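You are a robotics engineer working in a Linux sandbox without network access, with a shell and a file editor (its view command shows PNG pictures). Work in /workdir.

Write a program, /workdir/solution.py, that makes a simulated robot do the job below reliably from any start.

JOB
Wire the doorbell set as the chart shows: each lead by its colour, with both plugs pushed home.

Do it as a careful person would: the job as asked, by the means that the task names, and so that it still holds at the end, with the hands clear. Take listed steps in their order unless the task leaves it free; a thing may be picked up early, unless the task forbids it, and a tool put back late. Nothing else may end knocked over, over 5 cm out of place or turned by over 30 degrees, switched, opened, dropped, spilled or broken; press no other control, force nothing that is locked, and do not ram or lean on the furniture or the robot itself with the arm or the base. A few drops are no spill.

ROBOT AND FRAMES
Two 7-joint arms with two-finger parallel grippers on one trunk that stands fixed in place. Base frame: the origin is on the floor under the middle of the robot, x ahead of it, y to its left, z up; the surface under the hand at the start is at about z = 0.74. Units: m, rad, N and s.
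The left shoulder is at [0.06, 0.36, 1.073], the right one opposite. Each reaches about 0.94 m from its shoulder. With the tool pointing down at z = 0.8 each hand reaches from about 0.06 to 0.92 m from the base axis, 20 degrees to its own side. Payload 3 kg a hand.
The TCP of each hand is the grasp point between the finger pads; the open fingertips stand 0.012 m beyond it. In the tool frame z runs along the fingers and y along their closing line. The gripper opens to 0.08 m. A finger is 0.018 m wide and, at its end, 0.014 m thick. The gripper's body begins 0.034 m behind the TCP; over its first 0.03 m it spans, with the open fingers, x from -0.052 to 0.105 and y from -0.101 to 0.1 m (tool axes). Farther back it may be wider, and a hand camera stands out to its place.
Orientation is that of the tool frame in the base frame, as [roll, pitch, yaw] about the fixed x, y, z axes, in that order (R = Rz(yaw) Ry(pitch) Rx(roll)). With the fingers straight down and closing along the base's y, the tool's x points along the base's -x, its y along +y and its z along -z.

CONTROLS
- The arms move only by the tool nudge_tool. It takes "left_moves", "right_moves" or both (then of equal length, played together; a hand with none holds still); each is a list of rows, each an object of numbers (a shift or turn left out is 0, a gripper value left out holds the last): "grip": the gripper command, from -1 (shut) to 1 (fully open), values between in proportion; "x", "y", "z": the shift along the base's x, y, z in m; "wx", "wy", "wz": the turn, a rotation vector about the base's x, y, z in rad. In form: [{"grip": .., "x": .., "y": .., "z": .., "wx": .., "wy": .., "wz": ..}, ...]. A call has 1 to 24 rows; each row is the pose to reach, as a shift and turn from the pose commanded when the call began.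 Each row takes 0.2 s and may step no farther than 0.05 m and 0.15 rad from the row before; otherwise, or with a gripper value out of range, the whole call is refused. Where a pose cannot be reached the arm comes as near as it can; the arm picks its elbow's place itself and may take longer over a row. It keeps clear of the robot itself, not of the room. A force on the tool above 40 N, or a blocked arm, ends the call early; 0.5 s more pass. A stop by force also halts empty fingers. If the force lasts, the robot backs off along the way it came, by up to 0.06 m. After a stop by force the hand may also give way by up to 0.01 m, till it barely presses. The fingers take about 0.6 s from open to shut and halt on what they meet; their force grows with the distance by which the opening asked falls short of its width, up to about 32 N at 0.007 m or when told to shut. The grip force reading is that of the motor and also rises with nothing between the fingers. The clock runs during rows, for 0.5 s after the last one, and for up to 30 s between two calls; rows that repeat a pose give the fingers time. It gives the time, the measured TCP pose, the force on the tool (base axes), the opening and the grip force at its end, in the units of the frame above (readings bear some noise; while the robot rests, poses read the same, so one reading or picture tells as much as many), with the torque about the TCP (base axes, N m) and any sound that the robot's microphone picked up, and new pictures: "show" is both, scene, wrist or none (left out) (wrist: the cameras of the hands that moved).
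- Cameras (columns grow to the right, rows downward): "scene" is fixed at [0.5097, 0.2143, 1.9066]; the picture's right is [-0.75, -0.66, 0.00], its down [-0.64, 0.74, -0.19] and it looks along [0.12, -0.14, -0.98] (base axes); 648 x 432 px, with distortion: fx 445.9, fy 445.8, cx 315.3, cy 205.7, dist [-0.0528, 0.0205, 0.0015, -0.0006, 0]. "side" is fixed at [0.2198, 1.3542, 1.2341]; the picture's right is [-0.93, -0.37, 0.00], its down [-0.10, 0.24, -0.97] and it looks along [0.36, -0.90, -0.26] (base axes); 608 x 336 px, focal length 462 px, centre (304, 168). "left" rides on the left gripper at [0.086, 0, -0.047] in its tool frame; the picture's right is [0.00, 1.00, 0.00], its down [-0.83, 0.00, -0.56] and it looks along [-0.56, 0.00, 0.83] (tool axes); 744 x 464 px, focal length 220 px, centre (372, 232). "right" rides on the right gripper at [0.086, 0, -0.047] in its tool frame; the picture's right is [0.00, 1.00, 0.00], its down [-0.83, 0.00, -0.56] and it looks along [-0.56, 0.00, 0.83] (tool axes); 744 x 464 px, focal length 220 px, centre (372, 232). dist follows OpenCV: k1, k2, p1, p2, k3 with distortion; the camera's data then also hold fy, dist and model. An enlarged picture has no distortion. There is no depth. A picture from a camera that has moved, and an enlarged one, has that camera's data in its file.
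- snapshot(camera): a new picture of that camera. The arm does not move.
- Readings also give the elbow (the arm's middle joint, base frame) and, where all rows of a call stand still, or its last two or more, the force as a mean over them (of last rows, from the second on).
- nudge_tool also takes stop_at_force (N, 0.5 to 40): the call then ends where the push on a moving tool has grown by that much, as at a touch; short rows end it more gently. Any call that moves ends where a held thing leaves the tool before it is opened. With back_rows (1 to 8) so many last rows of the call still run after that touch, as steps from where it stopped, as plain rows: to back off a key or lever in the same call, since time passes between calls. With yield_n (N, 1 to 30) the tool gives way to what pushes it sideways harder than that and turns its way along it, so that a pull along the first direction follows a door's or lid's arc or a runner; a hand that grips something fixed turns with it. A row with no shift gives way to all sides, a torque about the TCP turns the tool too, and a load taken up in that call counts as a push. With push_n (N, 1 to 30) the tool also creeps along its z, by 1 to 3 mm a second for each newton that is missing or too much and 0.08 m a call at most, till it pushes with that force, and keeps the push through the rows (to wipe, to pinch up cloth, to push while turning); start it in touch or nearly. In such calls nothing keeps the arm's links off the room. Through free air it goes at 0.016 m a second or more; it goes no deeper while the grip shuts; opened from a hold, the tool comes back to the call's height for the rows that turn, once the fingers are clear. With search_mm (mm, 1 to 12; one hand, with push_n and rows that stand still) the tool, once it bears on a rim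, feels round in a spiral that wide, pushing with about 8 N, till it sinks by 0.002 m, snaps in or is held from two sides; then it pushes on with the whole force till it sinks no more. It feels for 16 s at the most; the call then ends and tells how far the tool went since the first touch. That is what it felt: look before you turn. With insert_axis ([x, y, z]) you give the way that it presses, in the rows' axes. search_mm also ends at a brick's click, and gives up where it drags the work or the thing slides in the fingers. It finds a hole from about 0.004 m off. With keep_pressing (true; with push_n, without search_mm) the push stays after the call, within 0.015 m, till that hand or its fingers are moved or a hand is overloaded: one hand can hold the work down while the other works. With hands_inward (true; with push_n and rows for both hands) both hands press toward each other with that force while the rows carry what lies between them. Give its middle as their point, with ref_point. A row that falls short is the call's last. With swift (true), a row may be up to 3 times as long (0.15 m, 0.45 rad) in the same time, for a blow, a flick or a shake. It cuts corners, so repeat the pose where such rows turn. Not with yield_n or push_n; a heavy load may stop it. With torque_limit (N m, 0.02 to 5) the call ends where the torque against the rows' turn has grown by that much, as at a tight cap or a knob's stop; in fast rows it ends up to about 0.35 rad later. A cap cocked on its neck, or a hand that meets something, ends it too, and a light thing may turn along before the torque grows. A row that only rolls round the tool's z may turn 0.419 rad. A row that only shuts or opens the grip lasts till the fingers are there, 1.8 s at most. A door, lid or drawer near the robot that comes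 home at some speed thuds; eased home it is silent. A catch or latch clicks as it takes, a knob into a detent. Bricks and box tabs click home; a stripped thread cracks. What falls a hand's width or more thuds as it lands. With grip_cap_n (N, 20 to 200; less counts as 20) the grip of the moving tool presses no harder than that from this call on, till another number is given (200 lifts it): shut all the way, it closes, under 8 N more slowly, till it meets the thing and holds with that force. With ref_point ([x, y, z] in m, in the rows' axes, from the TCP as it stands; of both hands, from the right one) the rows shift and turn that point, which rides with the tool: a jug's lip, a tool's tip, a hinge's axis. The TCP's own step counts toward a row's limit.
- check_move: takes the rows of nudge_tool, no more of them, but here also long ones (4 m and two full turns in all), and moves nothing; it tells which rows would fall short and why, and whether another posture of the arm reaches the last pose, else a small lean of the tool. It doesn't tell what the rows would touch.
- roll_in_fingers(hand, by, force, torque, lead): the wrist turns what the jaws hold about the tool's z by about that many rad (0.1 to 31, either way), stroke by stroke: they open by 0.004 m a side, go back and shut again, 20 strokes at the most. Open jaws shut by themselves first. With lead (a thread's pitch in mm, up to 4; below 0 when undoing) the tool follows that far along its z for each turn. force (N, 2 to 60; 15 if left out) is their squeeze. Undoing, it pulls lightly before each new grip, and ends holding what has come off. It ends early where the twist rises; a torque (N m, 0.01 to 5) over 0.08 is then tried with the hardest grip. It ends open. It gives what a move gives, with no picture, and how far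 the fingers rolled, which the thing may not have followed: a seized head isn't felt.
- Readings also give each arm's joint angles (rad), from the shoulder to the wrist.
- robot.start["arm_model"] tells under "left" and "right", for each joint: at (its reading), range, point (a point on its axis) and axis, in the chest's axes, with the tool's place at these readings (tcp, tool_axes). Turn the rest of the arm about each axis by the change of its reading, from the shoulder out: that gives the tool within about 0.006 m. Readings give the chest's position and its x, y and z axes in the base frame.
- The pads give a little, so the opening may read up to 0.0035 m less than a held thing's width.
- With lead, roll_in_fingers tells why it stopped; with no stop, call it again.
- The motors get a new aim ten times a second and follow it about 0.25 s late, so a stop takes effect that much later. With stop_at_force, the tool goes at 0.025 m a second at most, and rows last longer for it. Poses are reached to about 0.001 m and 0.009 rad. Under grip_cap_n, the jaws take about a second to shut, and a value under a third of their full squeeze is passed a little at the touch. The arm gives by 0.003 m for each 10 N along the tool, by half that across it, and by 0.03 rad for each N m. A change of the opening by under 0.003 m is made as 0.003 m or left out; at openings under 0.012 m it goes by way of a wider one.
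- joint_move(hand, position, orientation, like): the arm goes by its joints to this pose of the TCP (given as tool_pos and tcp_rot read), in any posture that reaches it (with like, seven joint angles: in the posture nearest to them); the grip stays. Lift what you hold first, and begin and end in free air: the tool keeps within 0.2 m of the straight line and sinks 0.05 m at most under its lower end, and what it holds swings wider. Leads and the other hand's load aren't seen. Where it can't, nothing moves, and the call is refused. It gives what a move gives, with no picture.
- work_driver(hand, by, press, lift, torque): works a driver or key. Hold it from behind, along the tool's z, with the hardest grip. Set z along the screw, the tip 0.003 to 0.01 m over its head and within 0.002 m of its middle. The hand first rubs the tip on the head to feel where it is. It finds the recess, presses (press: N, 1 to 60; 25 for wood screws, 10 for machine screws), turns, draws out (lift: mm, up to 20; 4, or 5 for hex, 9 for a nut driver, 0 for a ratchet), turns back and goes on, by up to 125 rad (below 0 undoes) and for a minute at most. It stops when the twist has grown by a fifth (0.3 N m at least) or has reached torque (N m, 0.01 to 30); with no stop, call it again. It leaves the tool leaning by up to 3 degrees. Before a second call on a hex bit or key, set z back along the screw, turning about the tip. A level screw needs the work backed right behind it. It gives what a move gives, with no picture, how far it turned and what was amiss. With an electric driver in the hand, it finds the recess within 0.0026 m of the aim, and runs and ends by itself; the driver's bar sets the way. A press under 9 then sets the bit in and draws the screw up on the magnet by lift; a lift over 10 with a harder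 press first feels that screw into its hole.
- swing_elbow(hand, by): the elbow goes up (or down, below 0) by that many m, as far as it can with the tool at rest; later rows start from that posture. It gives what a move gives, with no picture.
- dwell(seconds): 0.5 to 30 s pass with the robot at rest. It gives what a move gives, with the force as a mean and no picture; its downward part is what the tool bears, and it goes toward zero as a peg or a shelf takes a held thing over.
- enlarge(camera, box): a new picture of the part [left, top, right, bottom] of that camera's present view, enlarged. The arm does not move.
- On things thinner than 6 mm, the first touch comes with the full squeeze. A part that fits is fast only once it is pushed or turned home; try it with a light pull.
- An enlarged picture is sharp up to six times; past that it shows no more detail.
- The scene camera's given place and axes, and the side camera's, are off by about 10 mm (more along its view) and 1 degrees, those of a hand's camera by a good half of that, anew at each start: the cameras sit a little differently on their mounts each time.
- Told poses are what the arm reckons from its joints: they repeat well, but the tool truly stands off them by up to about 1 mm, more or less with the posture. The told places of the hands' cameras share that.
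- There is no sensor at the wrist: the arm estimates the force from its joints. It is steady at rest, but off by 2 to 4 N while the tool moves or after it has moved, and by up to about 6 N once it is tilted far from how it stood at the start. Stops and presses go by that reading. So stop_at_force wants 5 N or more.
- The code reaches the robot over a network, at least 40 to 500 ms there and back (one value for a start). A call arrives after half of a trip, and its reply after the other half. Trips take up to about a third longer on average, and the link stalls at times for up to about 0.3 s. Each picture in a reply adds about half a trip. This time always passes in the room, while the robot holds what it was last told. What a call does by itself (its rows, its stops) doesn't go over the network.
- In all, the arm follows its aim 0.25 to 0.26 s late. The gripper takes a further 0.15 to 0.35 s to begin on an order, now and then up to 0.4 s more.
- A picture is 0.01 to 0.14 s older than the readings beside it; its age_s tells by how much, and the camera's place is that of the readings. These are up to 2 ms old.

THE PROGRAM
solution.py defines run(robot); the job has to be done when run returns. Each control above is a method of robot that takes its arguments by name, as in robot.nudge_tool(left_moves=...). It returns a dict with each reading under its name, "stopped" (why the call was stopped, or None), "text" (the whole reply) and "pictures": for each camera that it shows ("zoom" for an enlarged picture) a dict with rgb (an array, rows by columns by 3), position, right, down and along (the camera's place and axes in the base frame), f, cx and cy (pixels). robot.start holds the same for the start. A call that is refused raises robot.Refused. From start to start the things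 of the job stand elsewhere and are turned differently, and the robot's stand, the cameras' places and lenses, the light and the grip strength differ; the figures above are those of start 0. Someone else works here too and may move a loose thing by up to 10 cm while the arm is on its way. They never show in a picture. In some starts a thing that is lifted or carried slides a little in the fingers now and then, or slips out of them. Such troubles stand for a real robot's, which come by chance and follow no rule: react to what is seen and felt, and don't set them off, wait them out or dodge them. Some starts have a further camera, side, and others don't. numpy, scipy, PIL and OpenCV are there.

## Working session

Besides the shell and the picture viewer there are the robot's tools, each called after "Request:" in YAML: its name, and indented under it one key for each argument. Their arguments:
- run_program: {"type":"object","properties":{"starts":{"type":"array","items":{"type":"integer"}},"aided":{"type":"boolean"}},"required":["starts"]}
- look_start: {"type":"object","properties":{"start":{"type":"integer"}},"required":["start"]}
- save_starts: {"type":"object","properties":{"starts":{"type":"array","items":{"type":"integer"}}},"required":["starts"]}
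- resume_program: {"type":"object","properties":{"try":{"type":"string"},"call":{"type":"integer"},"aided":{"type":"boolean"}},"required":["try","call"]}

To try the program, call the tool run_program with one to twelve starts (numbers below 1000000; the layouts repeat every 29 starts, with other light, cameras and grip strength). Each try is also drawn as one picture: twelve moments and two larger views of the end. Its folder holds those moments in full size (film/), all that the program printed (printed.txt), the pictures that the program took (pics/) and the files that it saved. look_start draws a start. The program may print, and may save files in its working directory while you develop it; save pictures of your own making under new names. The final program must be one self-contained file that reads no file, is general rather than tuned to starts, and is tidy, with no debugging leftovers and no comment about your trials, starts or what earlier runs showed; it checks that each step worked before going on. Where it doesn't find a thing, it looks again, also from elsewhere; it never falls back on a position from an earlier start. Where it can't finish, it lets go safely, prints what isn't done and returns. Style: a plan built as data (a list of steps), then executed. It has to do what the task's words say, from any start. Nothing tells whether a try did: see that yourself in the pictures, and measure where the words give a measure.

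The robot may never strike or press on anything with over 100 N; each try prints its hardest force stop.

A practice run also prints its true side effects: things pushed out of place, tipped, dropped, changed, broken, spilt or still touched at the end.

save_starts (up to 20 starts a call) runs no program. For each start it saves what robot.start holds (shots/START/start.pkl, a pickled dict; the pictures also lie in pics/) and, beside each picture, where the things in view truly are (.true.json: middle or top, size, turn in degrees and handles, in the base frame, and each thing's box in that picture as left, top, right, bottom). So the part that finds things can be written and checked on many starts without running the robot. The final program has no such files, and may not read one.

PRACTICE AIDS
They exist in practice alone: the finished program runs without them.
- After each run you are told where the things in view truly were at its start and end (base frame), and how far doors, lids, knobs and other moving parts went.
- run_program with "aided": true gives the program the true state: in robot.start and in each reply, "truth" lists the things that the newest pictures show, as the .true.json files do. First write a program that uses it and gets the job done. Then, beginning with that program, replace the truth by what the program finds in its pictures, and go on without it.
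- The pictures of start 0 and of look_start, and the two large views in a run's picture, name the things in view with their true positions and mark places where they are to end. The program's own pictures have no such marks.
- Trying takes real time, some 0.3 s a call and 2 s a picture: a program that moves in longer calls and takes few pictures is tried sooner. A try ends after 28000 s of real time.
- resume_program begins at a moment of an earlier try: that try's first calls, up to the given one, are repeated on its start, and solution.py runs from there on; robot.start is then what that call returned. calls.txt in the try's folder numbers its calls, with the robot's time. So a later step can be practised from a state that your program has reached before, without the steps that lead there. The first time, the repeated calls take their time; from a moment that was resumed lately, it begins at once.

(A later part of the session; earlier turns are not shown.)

```bash
cd /workdir && grep -E '#|FAIL' runs/012_start4/dev.txt | sed -n '6,13p' | cut -c1-120; grep -E '#|FAIL' runs/012_start8/dev.txt | sed -n '10,26p' | cut -c1-120;  python t30.py 012 '^\[(1[0-9][0-9]|2[0-9][0-9])\] # (blue|green)' 4,8
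```

```text
[100] # blue 5 t=256 [ 0.537 -0.114 -1.399] 4.3 left ends [0 0] -1.6 0.0 [ 0.549 -0.23  -1.399]
[117] # blue 5 t=301 [ 0.548 -0.228 -1.505] 1.5 right sides [0.008 0.   ] 0 0.2 [ 0.549 -0.305 -1.105]
[132] # blue 1 t=338 [ 0.512 -0.283 -1.378] 1.2 right sides [-0.009  0.   ] 0 0.33 None
[149] # blue 5 t=377 [ 0.62  -0.331 -0.991] 7.7 right ends [0 0] 1.6 0.3 [ 0.549 -0.38  -1.391]
[156] FAIL the fingers met something on their way down
[159] # blue 5 t=401 [ 0.62  -0.33  -0.993] 8.3 right cable [ 0.005 -0.034] 1.0 0.0 [ 0.549 -0.38  -1.393]
[173] # blue 5 t=433 [ 0.583 -0.426 -0.606] -0.1 right sides [-0.005  0.   ] 0 0.25 None
[191] # white 6 t=476 [ 0.582  0.143 -1.055] 0.9 left sides [-0.005  0.   ] 0 0.33 None
[144] # blue 1 t=348 [ 0.545 -0.059 -0.732] 2.7 right sides [-0.005  0.   ] 0 0.33 None
[161] # white 2 t=386 [ 0.572  0.204 -0.646] 3.8 left sides [-0.005  0.   ] 0 0.25 None
[179] # white 6 t=426 [0.634 0.2   0.85 ] 7.3 right cable [-0.067  0.002] 0.0 0.2 [0.529 0.195 1.65 ]
[195] # white 6 t=465 [0.531 0.193 1.735] -2.9 right sides [-0.005  0.   ] 0 0.33 None
[213] # green 7 t=506 [ 0.609  0.437 -0.154] 1.7 left sides [-0.005  0.   ] 0 0.33 None
[229] # green 4 t=538 [0.643 0.35  1.359] 10.6 left cable [-0.071  0.045] 4.5 0.0 [0.569 0.37  1.359]
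[243] # green 4 t=566 [0.647 0.35  0.824] 6.0 left ends [0 0] -1.6 0.3 [0.509 0.37  1.224]
[257] # green 4 t=595 [0.498 0.303 0.732] 4.6 left sides [-0.005  0.   ] 0 0.25 None
[275] # red 0 t=633 [ 0.591 -0.468  1.02 ] 0.4 right sides [-0.005  0.   ] 0 0.33 None
[291] # red 3 t=665 [ 0.49  -0.417  0.945] 3.1 right sides [-0.005  0.   ] 0 0.25 None
[309] # press 0 t=703 right
[317] # press 1 t=718 right
[324] # press 2 t=730 right
[331] # press 3 t=741 right
[338] # press 4 t=753 right
[345] # press 5 t=764 left
[353] # press 6 t=781 left
15
```

View /workdir/view/a.png

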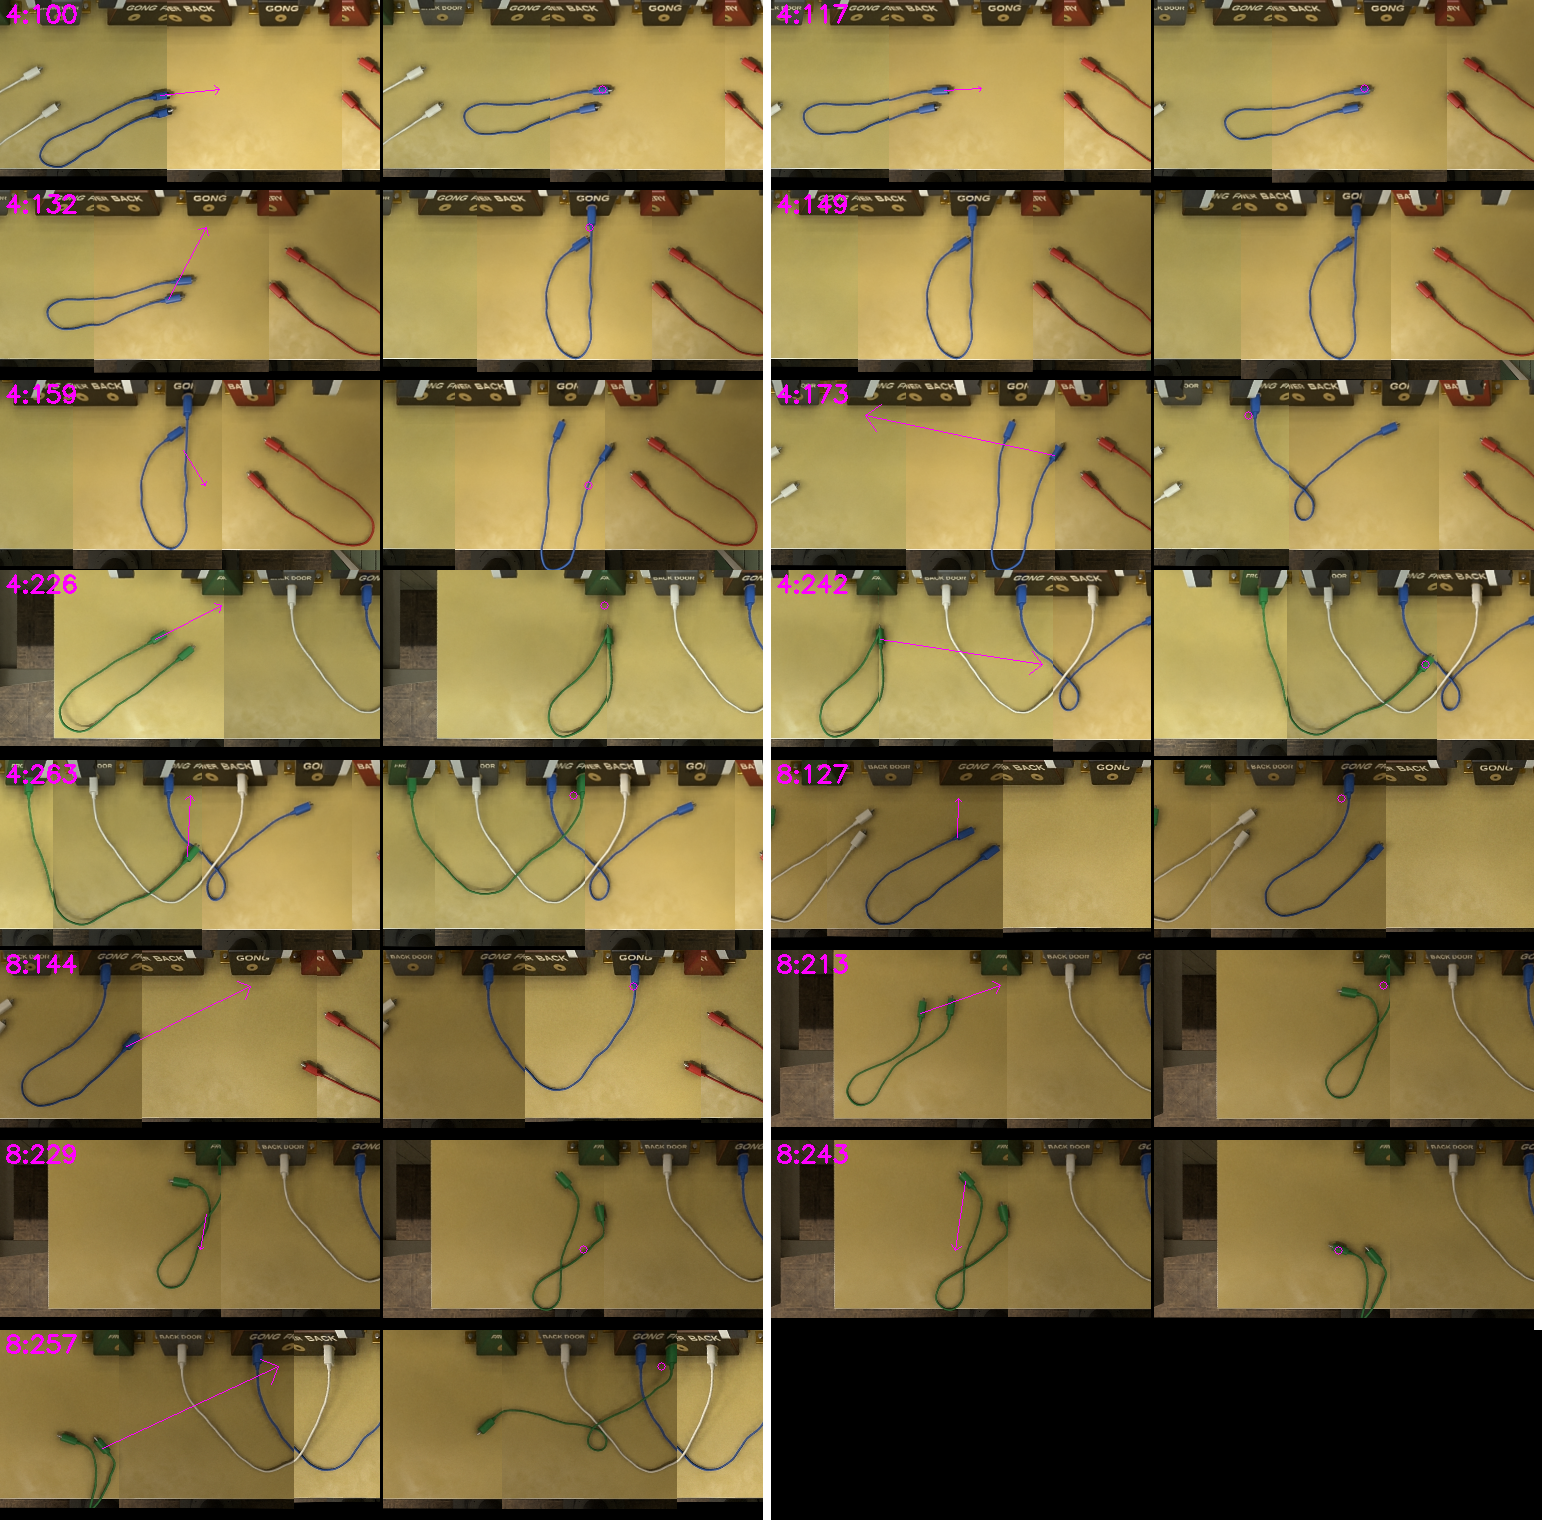

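```bash
cd /workdir && cp -r src src_v3 && wc -l src/*.py && cat src/a_head.py src/b_robot.py
```

```text
  115 src/a_head.py
  143 src/b_robot.py
  124 src/c_sockets.py
  122 src/d_bench.py
   19 src/dev_rec.py
  204 src/e_plugs.py
  248 src/f_grasp.py
  389 src/g_job.py
   28 src/x_collect.py
   24 src/x_try.py
 1416 total
"""Wire the doorbell set as its chart shows.

The hands first calibrate their cameras on the brass rings of the sockets and read the chart. The
plan is then one step for each lead and a closing check of all plugs.

A pose is (x, y, z, yaw, pitch) in the base frame, with a roll appended where it matters. A plug's frame has its origin in the middle of
the body and x toward the pin. A hand's frame has its origin at the TCP, x away from the camera,
y along the closing line and z from the fingertips to the wrist.
"""
import itertools

import cv2
import numpy as np
from scipy import ndimage
from scipy.optimize import least_squares, linear_sum_assignment
from scipy.sparse.csgraph import dijkstra
from scipy.spatial import cKDTree
from scipy.spatial.transform import Rotation

TABLE_Z = 0.74
SOCKET_HEIGHT = 0.030
SOCKET_COUNT = 8
RING_RADIUS = 0.0104
BOX_HALF_WIDTH, WIDE_BOX_DEPTH, BOX_HEIGHT, BOX_TOP_HEIGHT = 0.038, 0.11, 0.068, 0.034
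PLUG_HALF_LENGTH, PLUG_HALF_WIDTH, PIN_LENGTH = 0.015, 0.0075, 0.010
LEAD_LENGTH, FOLDED_LENGTH, CABLE_HEIGHT = 0.565, 0.265, 0.003
COLOURS = ("red", "green", "blue", "white")

SIDES = {"left": 1, "right": -1}
OPENING = 0.030
GIVE_ACROSS = 0.00015
TOOL_TO_HAND = np.diag([-1.0, 1.0, -1.0])


class Failure(Exception):
    """A move or a check did not turn out as planned."""


def other_than(hand):
    return next(other for other in SIDES if other != hand)


# ---------------------------------------------------------------- geometry

def axes_of(pose):
    """The rotation matrix of a pose."""
    cy, sy, cp, sp = np.cos(pose[3]), np.sin(pose[3]), np.cos(pose[4]), np.sin(pose[4])
    axes = np.array([[cy * cp, -sy, -cy * sp], [sy * cp, cy, -sy * sp], [sp, 0.0, cp]])
    if len(pose) == 5:
        return axes
    return axes @ np.array([[1, 0, 0], [0, np.cos(pose[5]), -np.sin(pose[5])], [0, np.sin(pose[5]), np.cos(pose[5])]])


def placed(pose, points):
    """Points given in the frame of a pose, in the base frame."""
    return np.asarray(points) @ axes_of(pose).T + pose[:3]


def moved(pose, x=0.0, y=0.0, z=0.0, yaw=0.0, pitch=0.0):
    return np.asarray(pose, float) + (x, y, z, yaw, pitch)


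def wrapped(angle):
    return (angle + np.pi) % (2 * np.pi) - np.pi


def grid(xs, ys, zs):
    """All combinations of the coordinates, with the given ones that vary as leading axes."""
    return np.squeeze(np.stack(np.meshgrid(xs, ys, zs, indexing="ij"), -1)).astype(float)


class View:
    """A picture of a hand's camera. `fix` is the camera's shift and turn from its told place."""

    def __init__(self, picture, fix):
        self.rgb = np.asarray(picture["rgb"], np.float32)
        self.focal = picture["f"]
        self.centre = np.array([picture["cx"], picture["cy"]])
        self.told_origin = np.array(picture["position"], float)
        told = np.column_stack([picture["right"], picture["down"], picture["along"]])
        self.told_axes = Rotation.from_matrix(told).as_matrix()
        self.correct(fix)

    def correct(self, fix):
        self.origin = self.told_origin + self.told_axes @ fix[:3]
        self.axes = self.told_axes @ Rotation.from_rotvec(fix[3:]).as_matrix()

    def project(self, points):
        local = (np.asarray(points) - self.origin) @ self.axes
        return self.centre + self.focal * local[..., :2] / np.maximum(local[..., 2:], 1e-3)

    def read(self, image, pixels, outside=0.0):
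        """The values of an image at fractional pixels."""
        flat = (pixels.reshape(-1, 2) - 0.5).astype(np.float32)
        rows = np.resize(flat, (len(flat) // 1024 + 1, 1024, 2))
        values = cv2.remap(image, rows, None, cv2.INTER_LINEAR, borderValue=(outside,) * 4)
        return values.reshape(len(rows) * 1024, -1)[:len(flat)].reshape(pixels.shape[:-1] + image.shape[2:])

    def sample(self, image, points, outside=0.0):
        """The values of an image where points of the room show in it."""
        return self.read(image, self.project(points), outside)

    def cover(self, solids, margin=0):
        """The mask of the pixels covered by convex solids, each given by its corners."""
        mask = np.zeros(self.rgb.shape[:2], np.uint8)
        for corners in solids:
            depth = (corners - self.origin) @ self.axes[:, 2] - 0.02
            cuts = [corners[i] + (corners[j] - corners[i]) * depth[i] / (depth[i] - depth[j])
                    for i in np.flatnonzero(depth > 0) for j in np.flatnonzero(depth <= 0)]
            if depth.max() > 0:
                pixels = self.project(np.vstack([corners[depth > 0], *cuts])) - 0.5
                cv2.fillConvexPoly(mask, cv2.convexHull(np.round(pixels).astype(np.int32)), 1)
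        return cv2.dilate(mask, np.ones((2 * margin + 1,) * 2, np.uint8)) > 0


# ---------------------------------------------------------------- the robot

class Rig:
    """The two arms and their cameras, worked in terms of poses."""

    def __init__(self, robot):
        self.robot = robot
        self.reply = robot.start
        self.sounds = []
        self.fix = {hand: np.zeros(6) for hand in SIDES}
        self.shoulder, self.wide, self.mount = {}, {}, {}
        for hand in SIDES:
            joint = robot.start["arm_model"][hand]["point"][0]
            self.shoulder[hand] = np.add(robot.start["chest position"], joint)
            self.wide[hand] = wide = View(robot.start["pictures"][hand], self.fix[hand])
            axes, tcp = self.axes(hand), self.pose(hand)[:3]
            self.mount[hand] = (axes.T @ (wide.origin - tcp), axes.T @ wide.axes)

    def axes(self, hand):
        return Rotation.from_euler("xyz", self.reply[hand + "_tcp_rot"]).as_matrix() @ TOOL_TO_HAND

    def pose(self, hand):
        """The measured pose, its yaw unwrapped the way the wrist is wound."""
        axes, tcp = self.axes(hand), self.reply[hand + "_tool_pos"]
        wound = self.bearing(hand, tcp) + SIDES[hand] * self.reply[hand + "_joint angles"][6]
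        yaw = wound + wrapped(np.arctan2(-axes[0, 1], axes[1, 1]) - wound)
        return np.array([*tcp, yaw, np.arctan2(axes[2, 0], axes[2, 2])])

    def gap(self, hand):
        return self.reply[hand + "_finger_gap"]

    def heard(self, sound):
        return any(sound in line for line in self.sounds)

    def is_bent_back(self, hand):
        """Whether the arm's shoulder has turned over, which brings its first joint to the end of its range."""
        return self.reply[hand + "_joint angles"][1] < 0

    def bearing(self, hand, point):
        return np.arctan2(point[1] - self.shoulder[hand][1], point[0] - self.shoulder[hand][0])

    def camera_in_hand(self, hand):
        """The calibrated place and axes of the camera in the hand's frame."""
        (origin, axes), fix = self.mount[hand], self.fix[hand]
        return origin + axes @ fix[:3], axes @ Rotation.from_rotvec(fix[3:]).as_matrix()

    def within_reach(self, hand, pose):
        """The pose with the yaw at which the wrist can take it, or None if the arm cannot."""
        side, bearing = SIDES[hand], self.bearing(hand, pose)
        wrist_turn = wrapped(side * (pose[3] - bearing) + 0.75) - 0.75
        flange = (placed(pose, (0, 0, 0.207)) - self.shoulder[hand]) @ axes_of(pose)
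        stretch = np.hypot(np.hypot(flange[0], flange[1]) - 0.088, flange[2])
        if stretch > 0.70 or not -3.45 < wrist_turn < 1.9:
            return None
        return np.array([*pose[:3], bearing + side * wrist_turn, pose[4]])

    def nudge(self, **arguments):
        try:
            self.reply = self.robot.nudge_tool(**arguments)
        except self.robot.Refused as refusal:
            raise Failure(f"a move was refused ({refusal})") from refusal
        self.sounds += [line for line in self.reply["text"].splitlines() if line.startswith("heard")]
        return self.reply["stopped"]

    def move(self, paths, step=0.04, opening=None, show="none", **options):
        """Lead each hand of `paths` through its poses, all at once. Returns why it stopped early, if so."""
        legs = {hand: np.array([[*self.pose(hand), np.arctan2(*self.axes(hand)[2, 1:])], *([*pose, 0] for pose in poses)])
                for hand, poses in paths.items()}
        tracks = {}
        for hand, poses in legs.items():
            tracks[hand] = []
            for start, end in zip(poses, poses[1:]):
                size = max(np.linalg.norm((end - start)[:3]) / step, np.linalg.norm((end - start)[3:]) / 0.11)
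                tracks[hand] += list(np.linspace(start, end, int(size) + 2)[1:])
        count = max(map(len, tracks.values())) + 1
        base = {hand: (legs[hand][0, :3], self.axes(hand)) for hand in paths}
        for first in range(0, count, 22):
            moves = {}
            for hand, track in tracks.items():
                poses = (track + [track[-1]] * count)[first:min(first + 22, count)]
                moves[hand + "_moves"] = [self.row(base[hand], pose, opening) for pose in poses]
                base[hand] = (poses[-1][:3], axes_of(poses[-1]))
            stopped = self.nudge(show=show if first + 22 >= count else "none", **moves, **options)
            if stopped:
                return stopped
        return None

    @staticmethod
    def row(base, pose, opening):
        turn = Rotation.from_matrix(axes_of(pose) @ base[1].T).as_rotvec()
        row = dict(zip(("x", "y", "z", "wx", "wy", "wz"), map(float, (*(pose[:3] - base[0]), *turn))))
        return row if opening is None else dict(row, grip=opening / 0.04 - 1)

    def is_at(self, hand, pose, slack=1):
        return bool(np.all(np.abs(self.pose(hand) - pose) < slack * np.array([0.003, 0.003, 0.003, 0.04, 0.04])))

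    def go(self, hand, pose, **options):
        """Move through free air and make sure that the hand arrives."""
        for _ in range(2):
            stopped = self.move({hand: [pose]}, **options)
            if self.is_at(hand, pose):
                return
            if stopped:
                break
        raise Failure(f"the {hand} hand did not arrive")

    def unwind(self, hand):
        """Raise an arm and bring it, by its joints, into the posture that it started in."""
        pose = np.array([*self.shoulder[hand] + (0.58, 0, 0.03), 0, 0])
        self.move({hand: [pose]})
        orientation = Rotation.from_matrix(axes_of(pose) @ TOOL_TO_HAND).as_euler("xyz")
        try:
            self.reply = self.robot.joint_move(hand=hand, position=[*map(float, pose[:3])], orientation=orientation.tolist(),
                                               like=list(self.robot.start[hand + "_joint angles"]))
        except self.robot.Refused as refusal:
            raise Failure(f"the {hand} arm is stuck ({refusal})") from refusal

    def open_to(self, hand, opening):
        self.nudge(**{hand + "_moves": [{"grip": opening / 0.04 - 1}]})

    def view(self, hand, picture):
        view = View(picture, self.fix[hand])
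        view.hand, view.hand_pose, view.gap = hand, self.pose(hand), self.gap(hand)
        return view

    def look_from(self, poses, **options):
        """Bring each hand of `poses` to its pose and return the wide views from there."""
        stopped = self.move({hand: [pose] for hand, pose in poses.items()}, show="wrist", **options)
        if stopped:
            raise Failure(f"the hands were stopped on the way to look ({stopped})")
        return [self.view(hand, self.reply["pictures"][hand]) for hand in poses]

    def close_up(self, hand, point, zoom):
        """An enlarged view around a point, from where the hand stands."""
        wide, (origin, axes) = self.wide[hand], self.camera_in_hand(hand)
        local = ((np.asarray(point) - self.pose(hand)[:3]) @ self.axes(hand) - origin) @ axes
        size = np.array(wide.rgb.shape[1::-1])
        half = size / (2 * zoom)
        middle = np.clip(wide.centre + wide.focal * local[:2] / local[2], half, size - half)
        box = [int(round(edge)) for edge in (*(middle - half), *(middle + half))]
        return self.view(hand, self.robot.enlarge(camera=hand, box=box)["pictures"]["zoom"])
```

```bash
cd /workdir && cat src/e_plugs.py
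```

```text
# ---------------------------------------------------------------- finding plugs

PLUG_RIM = [(0.0035 * np.sign([np.cos(corner), np.sin(corner)]) + 0.004 * np.array([np.cos(corner + turn), np.sin(corner + turn)]))
            for corner in np.pi * np.array([0.25, 0.75, 1.25, 1.75]) for turn in np.pi * np.linspace(-0.25, 0.25, 4)]
PLUG_BODY = np.array([(x, *point) for x in (-PLUG_HALF_LENGTH, PLUG_HALF_LENGTH) for point in PLUG_RIM])


def outline(view, colour, plug, reach):
    """Points on the outline of a plug's body, their outward steps of 1 m in pixels, and the colour across it."""
    pixels = view.project(placed(plug, PLUG_BODY))
    hull = cv2.convexHull(pixels.astype(np.float32), returnPoints=False).ravel()
    hull = np.append(hull, hull[0])
    edges = np.diff(pixels[hull], axis=0)
    lengths = np.linalg.norm(edges, axis=1) + 1e-9
    way = np.append(0, np.cumsum(lengths))
    stations = (np.arange(60) + 0.5) / 60 * way[-1]
    points = np.column_stack([np.interp(stations, way, column) for column in PLUG_BODY[hull].T])
    scale = view.focal / max((plug[:3] - view.origin) @ view.axes[:, 2], 0.02)
    outward = (edges[:, ::-1] * (1, -1) * scale / lengths[:, None])[np.searchsorted(way, stations) - 1]
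    across = view.project(placed(plug, points))[:, None] + outward[:, None] * np.linspace(-reach, reach, 21)[:, None]
    return points, outward, view.read(view.shares[colour], across, np.nan)


def likeness(views, colour, plug, reach=0.0025):
    """How well the views show a plug's body there, up to 1, and how much of its outline they show."""
    rises, fills = [], []
    for view in views:
        profiles = outline(view, colour, plug, reach)[2]
        rises.append(profiles[:, 0] - profiles[:, -1])
        fills.append(view.sample(view.shares[colour], placed(plug, block((-0.01, 0, 0.01), (-0.003, 0.003), 0)), np.nan))
    rises, fills = (values[np.isfinite(values)] for values in (np.concatenate(rises), np.concatenate(fills)))
    return (rises.sum() / max(len(rises), 45)) * (fills.mean() if len(fills) else 0.0), len(rises) / 60


def fit_plug(views, colour, guess, slack):
    """The pose near `guess` whose outline fits the views; `slack` tells how far each figure may be off."""
    plug, steps = np.array(guess, float), np.array([1e-4, 1e-4, 1e-4, 1e-2, 1e-2, 1e-2])[:len(guess)]
    for reach in (0.006, 0.005, 0.004, 0.003, 0.002, 0.002, 0.002):
        rows, errors = [np.diag(1 / slack)], [(guess - plug) / slack]
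        for view in views:
            points, outward, profiles = outline(view, colour, plug, reach)
            good = (profiles[:, 0] > 0.6) & (profiles[:, -1] < 0.4) & np.isfinite(profiles.sum(1))
            error = (profiles[good].mean(1) - 0.5) * 2 * reach
            pixels = [view.project(placed(plug + step, points[good])) for step in (0, *np.diag(steps))]
            slope = np.sum((np.array(pixels[1:]) - pixels[0]) * outward[good], 2).T / steps / np.sum(outward[0] ** 2)
            weight = 1 / (0.001 + 2 / np.linalg.norm(outward[0])) / np.hypot(1, 4 * error / reach)
            rows.append(slope * weight[:, None])
            errors.append(error * weight)
        plug += np.linalg.lstsq(np.vstack(rows), np.concatenate(errors), rcond=None)[0]
    return plug


def measure_plug(views, colour, guess, slack):
    """As `fit_plug`, but allowing for the roll of the square body, which makes it look larger."""
    fits = [fit_plug(views, colour, np.append(guess, roll), np.append(slack, 0.5)) for roll in (0, 0.4, 0.8, -0.4)]
    return max(fits, key=lambda plug: likeness(views, colour, plug, 0.0006)[0])[:5]


def tail(views, colour, plug):
    """How much the views show of a strain relief and a cable behind the plug."""
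    sleeve = placed(plug, block((-0.018, -0.020, -0.022), (-0.002, 0, 0.002), 0))
    cable = placed(plug, grid((-0.028, -0.031, -0.034), np.linspace(-0.004, 0.004, 7), -0.001))
    total = 0.0
    for view in views:
        share = view.shares[colour]
        total += np.nan_to_num(view.sample(share, sleeve, np.nan), nan=0.5).mean()
        total += np.nan_to_num(view.sample(share, cable, np.nan), nan=0.5).max(1).mean()
    return total


def turned_round(plug):
    return np.array([*plug[:3], wrapped(plug[3] + np.pi), -plug[4]])


def lying_plugs(bench, views, colour, area=None):
    """The plugs of a colour that lie on the table, or on the given area of it, the clearest first."""
    pitch = 0.0015
    plane = bench.plane(pitch, PLUG_HALF_WIDTH, area)
    slack = np.array([0.03, 0.03, 0.003, 1.0, 0.1])
    found = []
    for view in views:
        steep = np.linalg.norm(plane[..., :2] - view.origin[:2], axis=-1) < 2.2 * (view.origin[2] - bench.table_z)
        thickness = ndimage.distance_transform_edt((view.sample(view.shares[colour], plane) > 0.5) & steep) * pitch
        cores = ndimage.uniform_filter(thickness, 7)
        for spot in plane[(cores == ndimage.maximum_filter(cores, 11)) & (thickness > 0.0045) & (thickness < 0.02)]:
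            if any(np.linalg.norm(spot - plug[:3]) < 0.012 and score > 0.78 for score, plug in found):
                continue
            guesses = [np.array([*spot, yaw, 0]) for yaw in np.arange(0, np.pi, np.pi / 12)]
            plug = max(guesses, key=lambda guess: likeness([view], colour, guess)[0])
            guesses = [np.append(placed(plug, (x, 0, 0)), plug[3:]) for x in np.linspace(-0.009, 0.009, 7)]
            plug = max(guesses, key=lambda guess: likeness([view], colour, guess)[0])
            plug = fit_plug(views, colour, fit_plug([view], colour, plug, slack), slack)
            score = likeness(views, colour, plug)[0]
            lead = (tail(views, colour, plug) - tail(views, colour, turned_round(plug))) / len(views)
            if score + min(abs(lead), 0.3) > 0.7:
                found.append((score, plug if lead > 0 else turned_round(plug)))
    plugs = []
    for _, plug in sorted(found, key=lambda entry: -entry[0]):
        if all(np.linalg.norm(plug[:3] - other[:3]) > 0.012 for other in plugs):
            plugs.append(plug)
    return plugs


def sight_cable(views, colour, handle, eye):
    """The shift and turn from a handle, which was seen from `eye`, to the cable itself; it may be off the table."""
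    aside, up, turn = block(np.arange(-14, 15) * 0.001, np.arange(-1, 26) * 0.002, np.linspace(-0.45, 0.45, 7)).T
    seen_at = handle[:3] - (0, 0, PLUG_HALF_WIDTH - CABLE_HEIGHT)
    shifts = np.outer(aside, axes_of(handle)[:, 1]) + np.outer(up, (eye - seen_at) / (eye - seen_at)[2])
    along = np.column_stack([np.cos(handle[3] + turn), np.sin(handle[3] + turn), 0 * turn])
    piece = block(np.linspace(-0.007, 0.007, 5), (-0.0012, 0, 0.0012), 0)
    points = (seen_at + shifts)[:, None] + piece[:, :1] * along[:, None] + piece[:, 1:2] * np.cross((0, 0, 1), along)[:, None]
    score = np.prod([np.nan_to_num(view.sample(view.shares[colour], points, np.nan), nan=0.4).mean(1) for view in views], axis=0)
    best = np.argmax(score - 10 * np.abs(aside) - 3 * np.abs(up) - 0.2 * np.abs(turn))
    dev('cable', round(float(score[best]), 2), round(aside[best], 3), round(up[best], 3), round(turn[best], 2))
    if score[best] < 0.3:
        raise Failure(f"the {colour} cable does not show where it was")
    return shifts[best], turn[best]


class Layout:
    """Where the leads lie on the table, as a set of views shows them."""

    PITCH = 0.002

    def __init__(self, bench, views):
        self.plane = bench.plane(self.PITCH, CABLE_HEIGHT)
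        self.eyes = [view.origin for view in views]
        distance = np.array([np.linalg.norm(self.plane - view.origin, axis=-1) for view in views])
        self.masks = {}
        for colour in COLOURS:
            shares = np.array([view.sample(view.shares[colour], self.plane, np.nan) for view in views])
            mask = np.choose(np.argmin(distance + np.isnan(shares), axis=0), shares) > 0.4
            parts, _ = ndimage.label(mask, np.ones((3, 3)))
            self.masks[colour] = mask & (np.bincount(parts.ravel())[parts] > 15)

    def points(self, colour):
        if not self.masks[colour].any():
            raise Failure(f"the {colour} lead is not to be seen")
        return self.plane[self.masks[colour]]

    def pose(self, point, yaw):
        return np.array([*point[:2], self.plane[0, 0, 2] - CABLE_HEIGHT + PLUG_HALF_WIDTH, yaw, 0])

    def eye(self, point):
        """Where a point of the table was seen from."""
        return min(self.eyes, key=lambda eye: np.linalg.norm(eye - point[:3]))

    def distance_from(self, colours):
        """A function that gives the distance of places from the leads of these colours."""
        distance = ndimage.distance_transform_edt(~np.any([self.masks[colour] for colour in colours], axis=0))

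        def at(points):
            cells = (points - self.plane[0, 0])[:, :2].T / self.PITCH
            return ndimage.map_coordinates(distance, cells, order=0, mode="nearest") * self.PITCH
        return at

    def ways(self, colour, starts):
        """For each start, the way from there to each point of a lead, along the lead; short gaps are bridged."""
        points = self.points(colour)
        tree = cKDTree(points)
        links = tree.sparse_distance_matrix(tree, 0.025, output_type="coo_matrix")
        links.data += 6 * np.maximum(links.data - 0.01, 0)
        distances, nearest = tree.query(np.array(starts)[:, :3])
        costs, previous = dijkstra(links, indices=nearest, return_predecessors=True)
        ways = np.where(np.isinf(costs), np.inf, distances[:, None])
        for way, cost, before in zip(ways, costs, previous):
            steps = np.linalg.norm(points - points[np.maximum(before, 0)], axis=1)
            for index in np.argsort(cost)[1:np.isfinite(cost).sum()]:
                way[index] = way[before[index]] + steps[index]
        return ways

    def fold(self, colour, ends):
        """The pose of a lead's middle, with x along the lead toward its plugs; it is guessed if out of sight."""
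        points, way = self.points(colour), self.ways(colour, ends).min(0)
        depth = np.minimum(way, LEAD_LENGTH - way)
        tip = points[depth > depth.max() - 0.005].mean(0)
        legs = points[np.abs(depth - depth.max() / 2) < depth.max() / 4 + 0.005].mean(0)
        fold = self.pose(tip, np.arctan2(legs[1] - tip[1], legs[0] - tip[0]))
        return self.pose(placed(fold, (min(0.0, depth.max() - FOLDED_LENGTH), 0, 0)), fold[3])

    def thickest(self, colour):
        """The place where a lead looks thickest, as it does at a plug."""
        thickness = ndimage.distance_transform_edt(self.masks[colour])[self.masks[colour]]
        return self.pose(self.points(colour)[np.argmax(thickness)], 0)

    def far_end(self, colour, start):
        """A pose for the place where a lead is last seen when followed from `start`."""
        points, way = self.points(colour), self.ways(colour, [start])[0]
        way[np.isinf(way)] = 0
        end = points[np.argmax(way)]
        heading = end - points[way > way.max() - 0.04].mean(0)
        return self.pose(end, np.arctan2(heading[1], heading[0]))

    def handles(self, colour, ends):
        """Places where a cable runs by itself: a pose along the cable, and the ways to there from the ends."""
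        points, ways = self.points(colour), self.ways(colour, ends)
        tree = cKDTree(points)
        for index in np.unique(np.round(points[:, :2] / 0.012), axis=0, return_index=True)[1]:
            near = points[tree.query_ball_point(points[index], 0.014), :2]
            spread, directions = np.linalg.eigh(np.cov(near.T) if len(near) > 5 else np.eye(2))
            if spread[0] < 0.003 ** 2 and spread[1] > 0.006 ** 2 and ways[:, index].min() > 0.045:
                yield self.pose(near.mean(0), np.arctan2(directions[1, 1], directions[0, 1])), ways[:, index]
```

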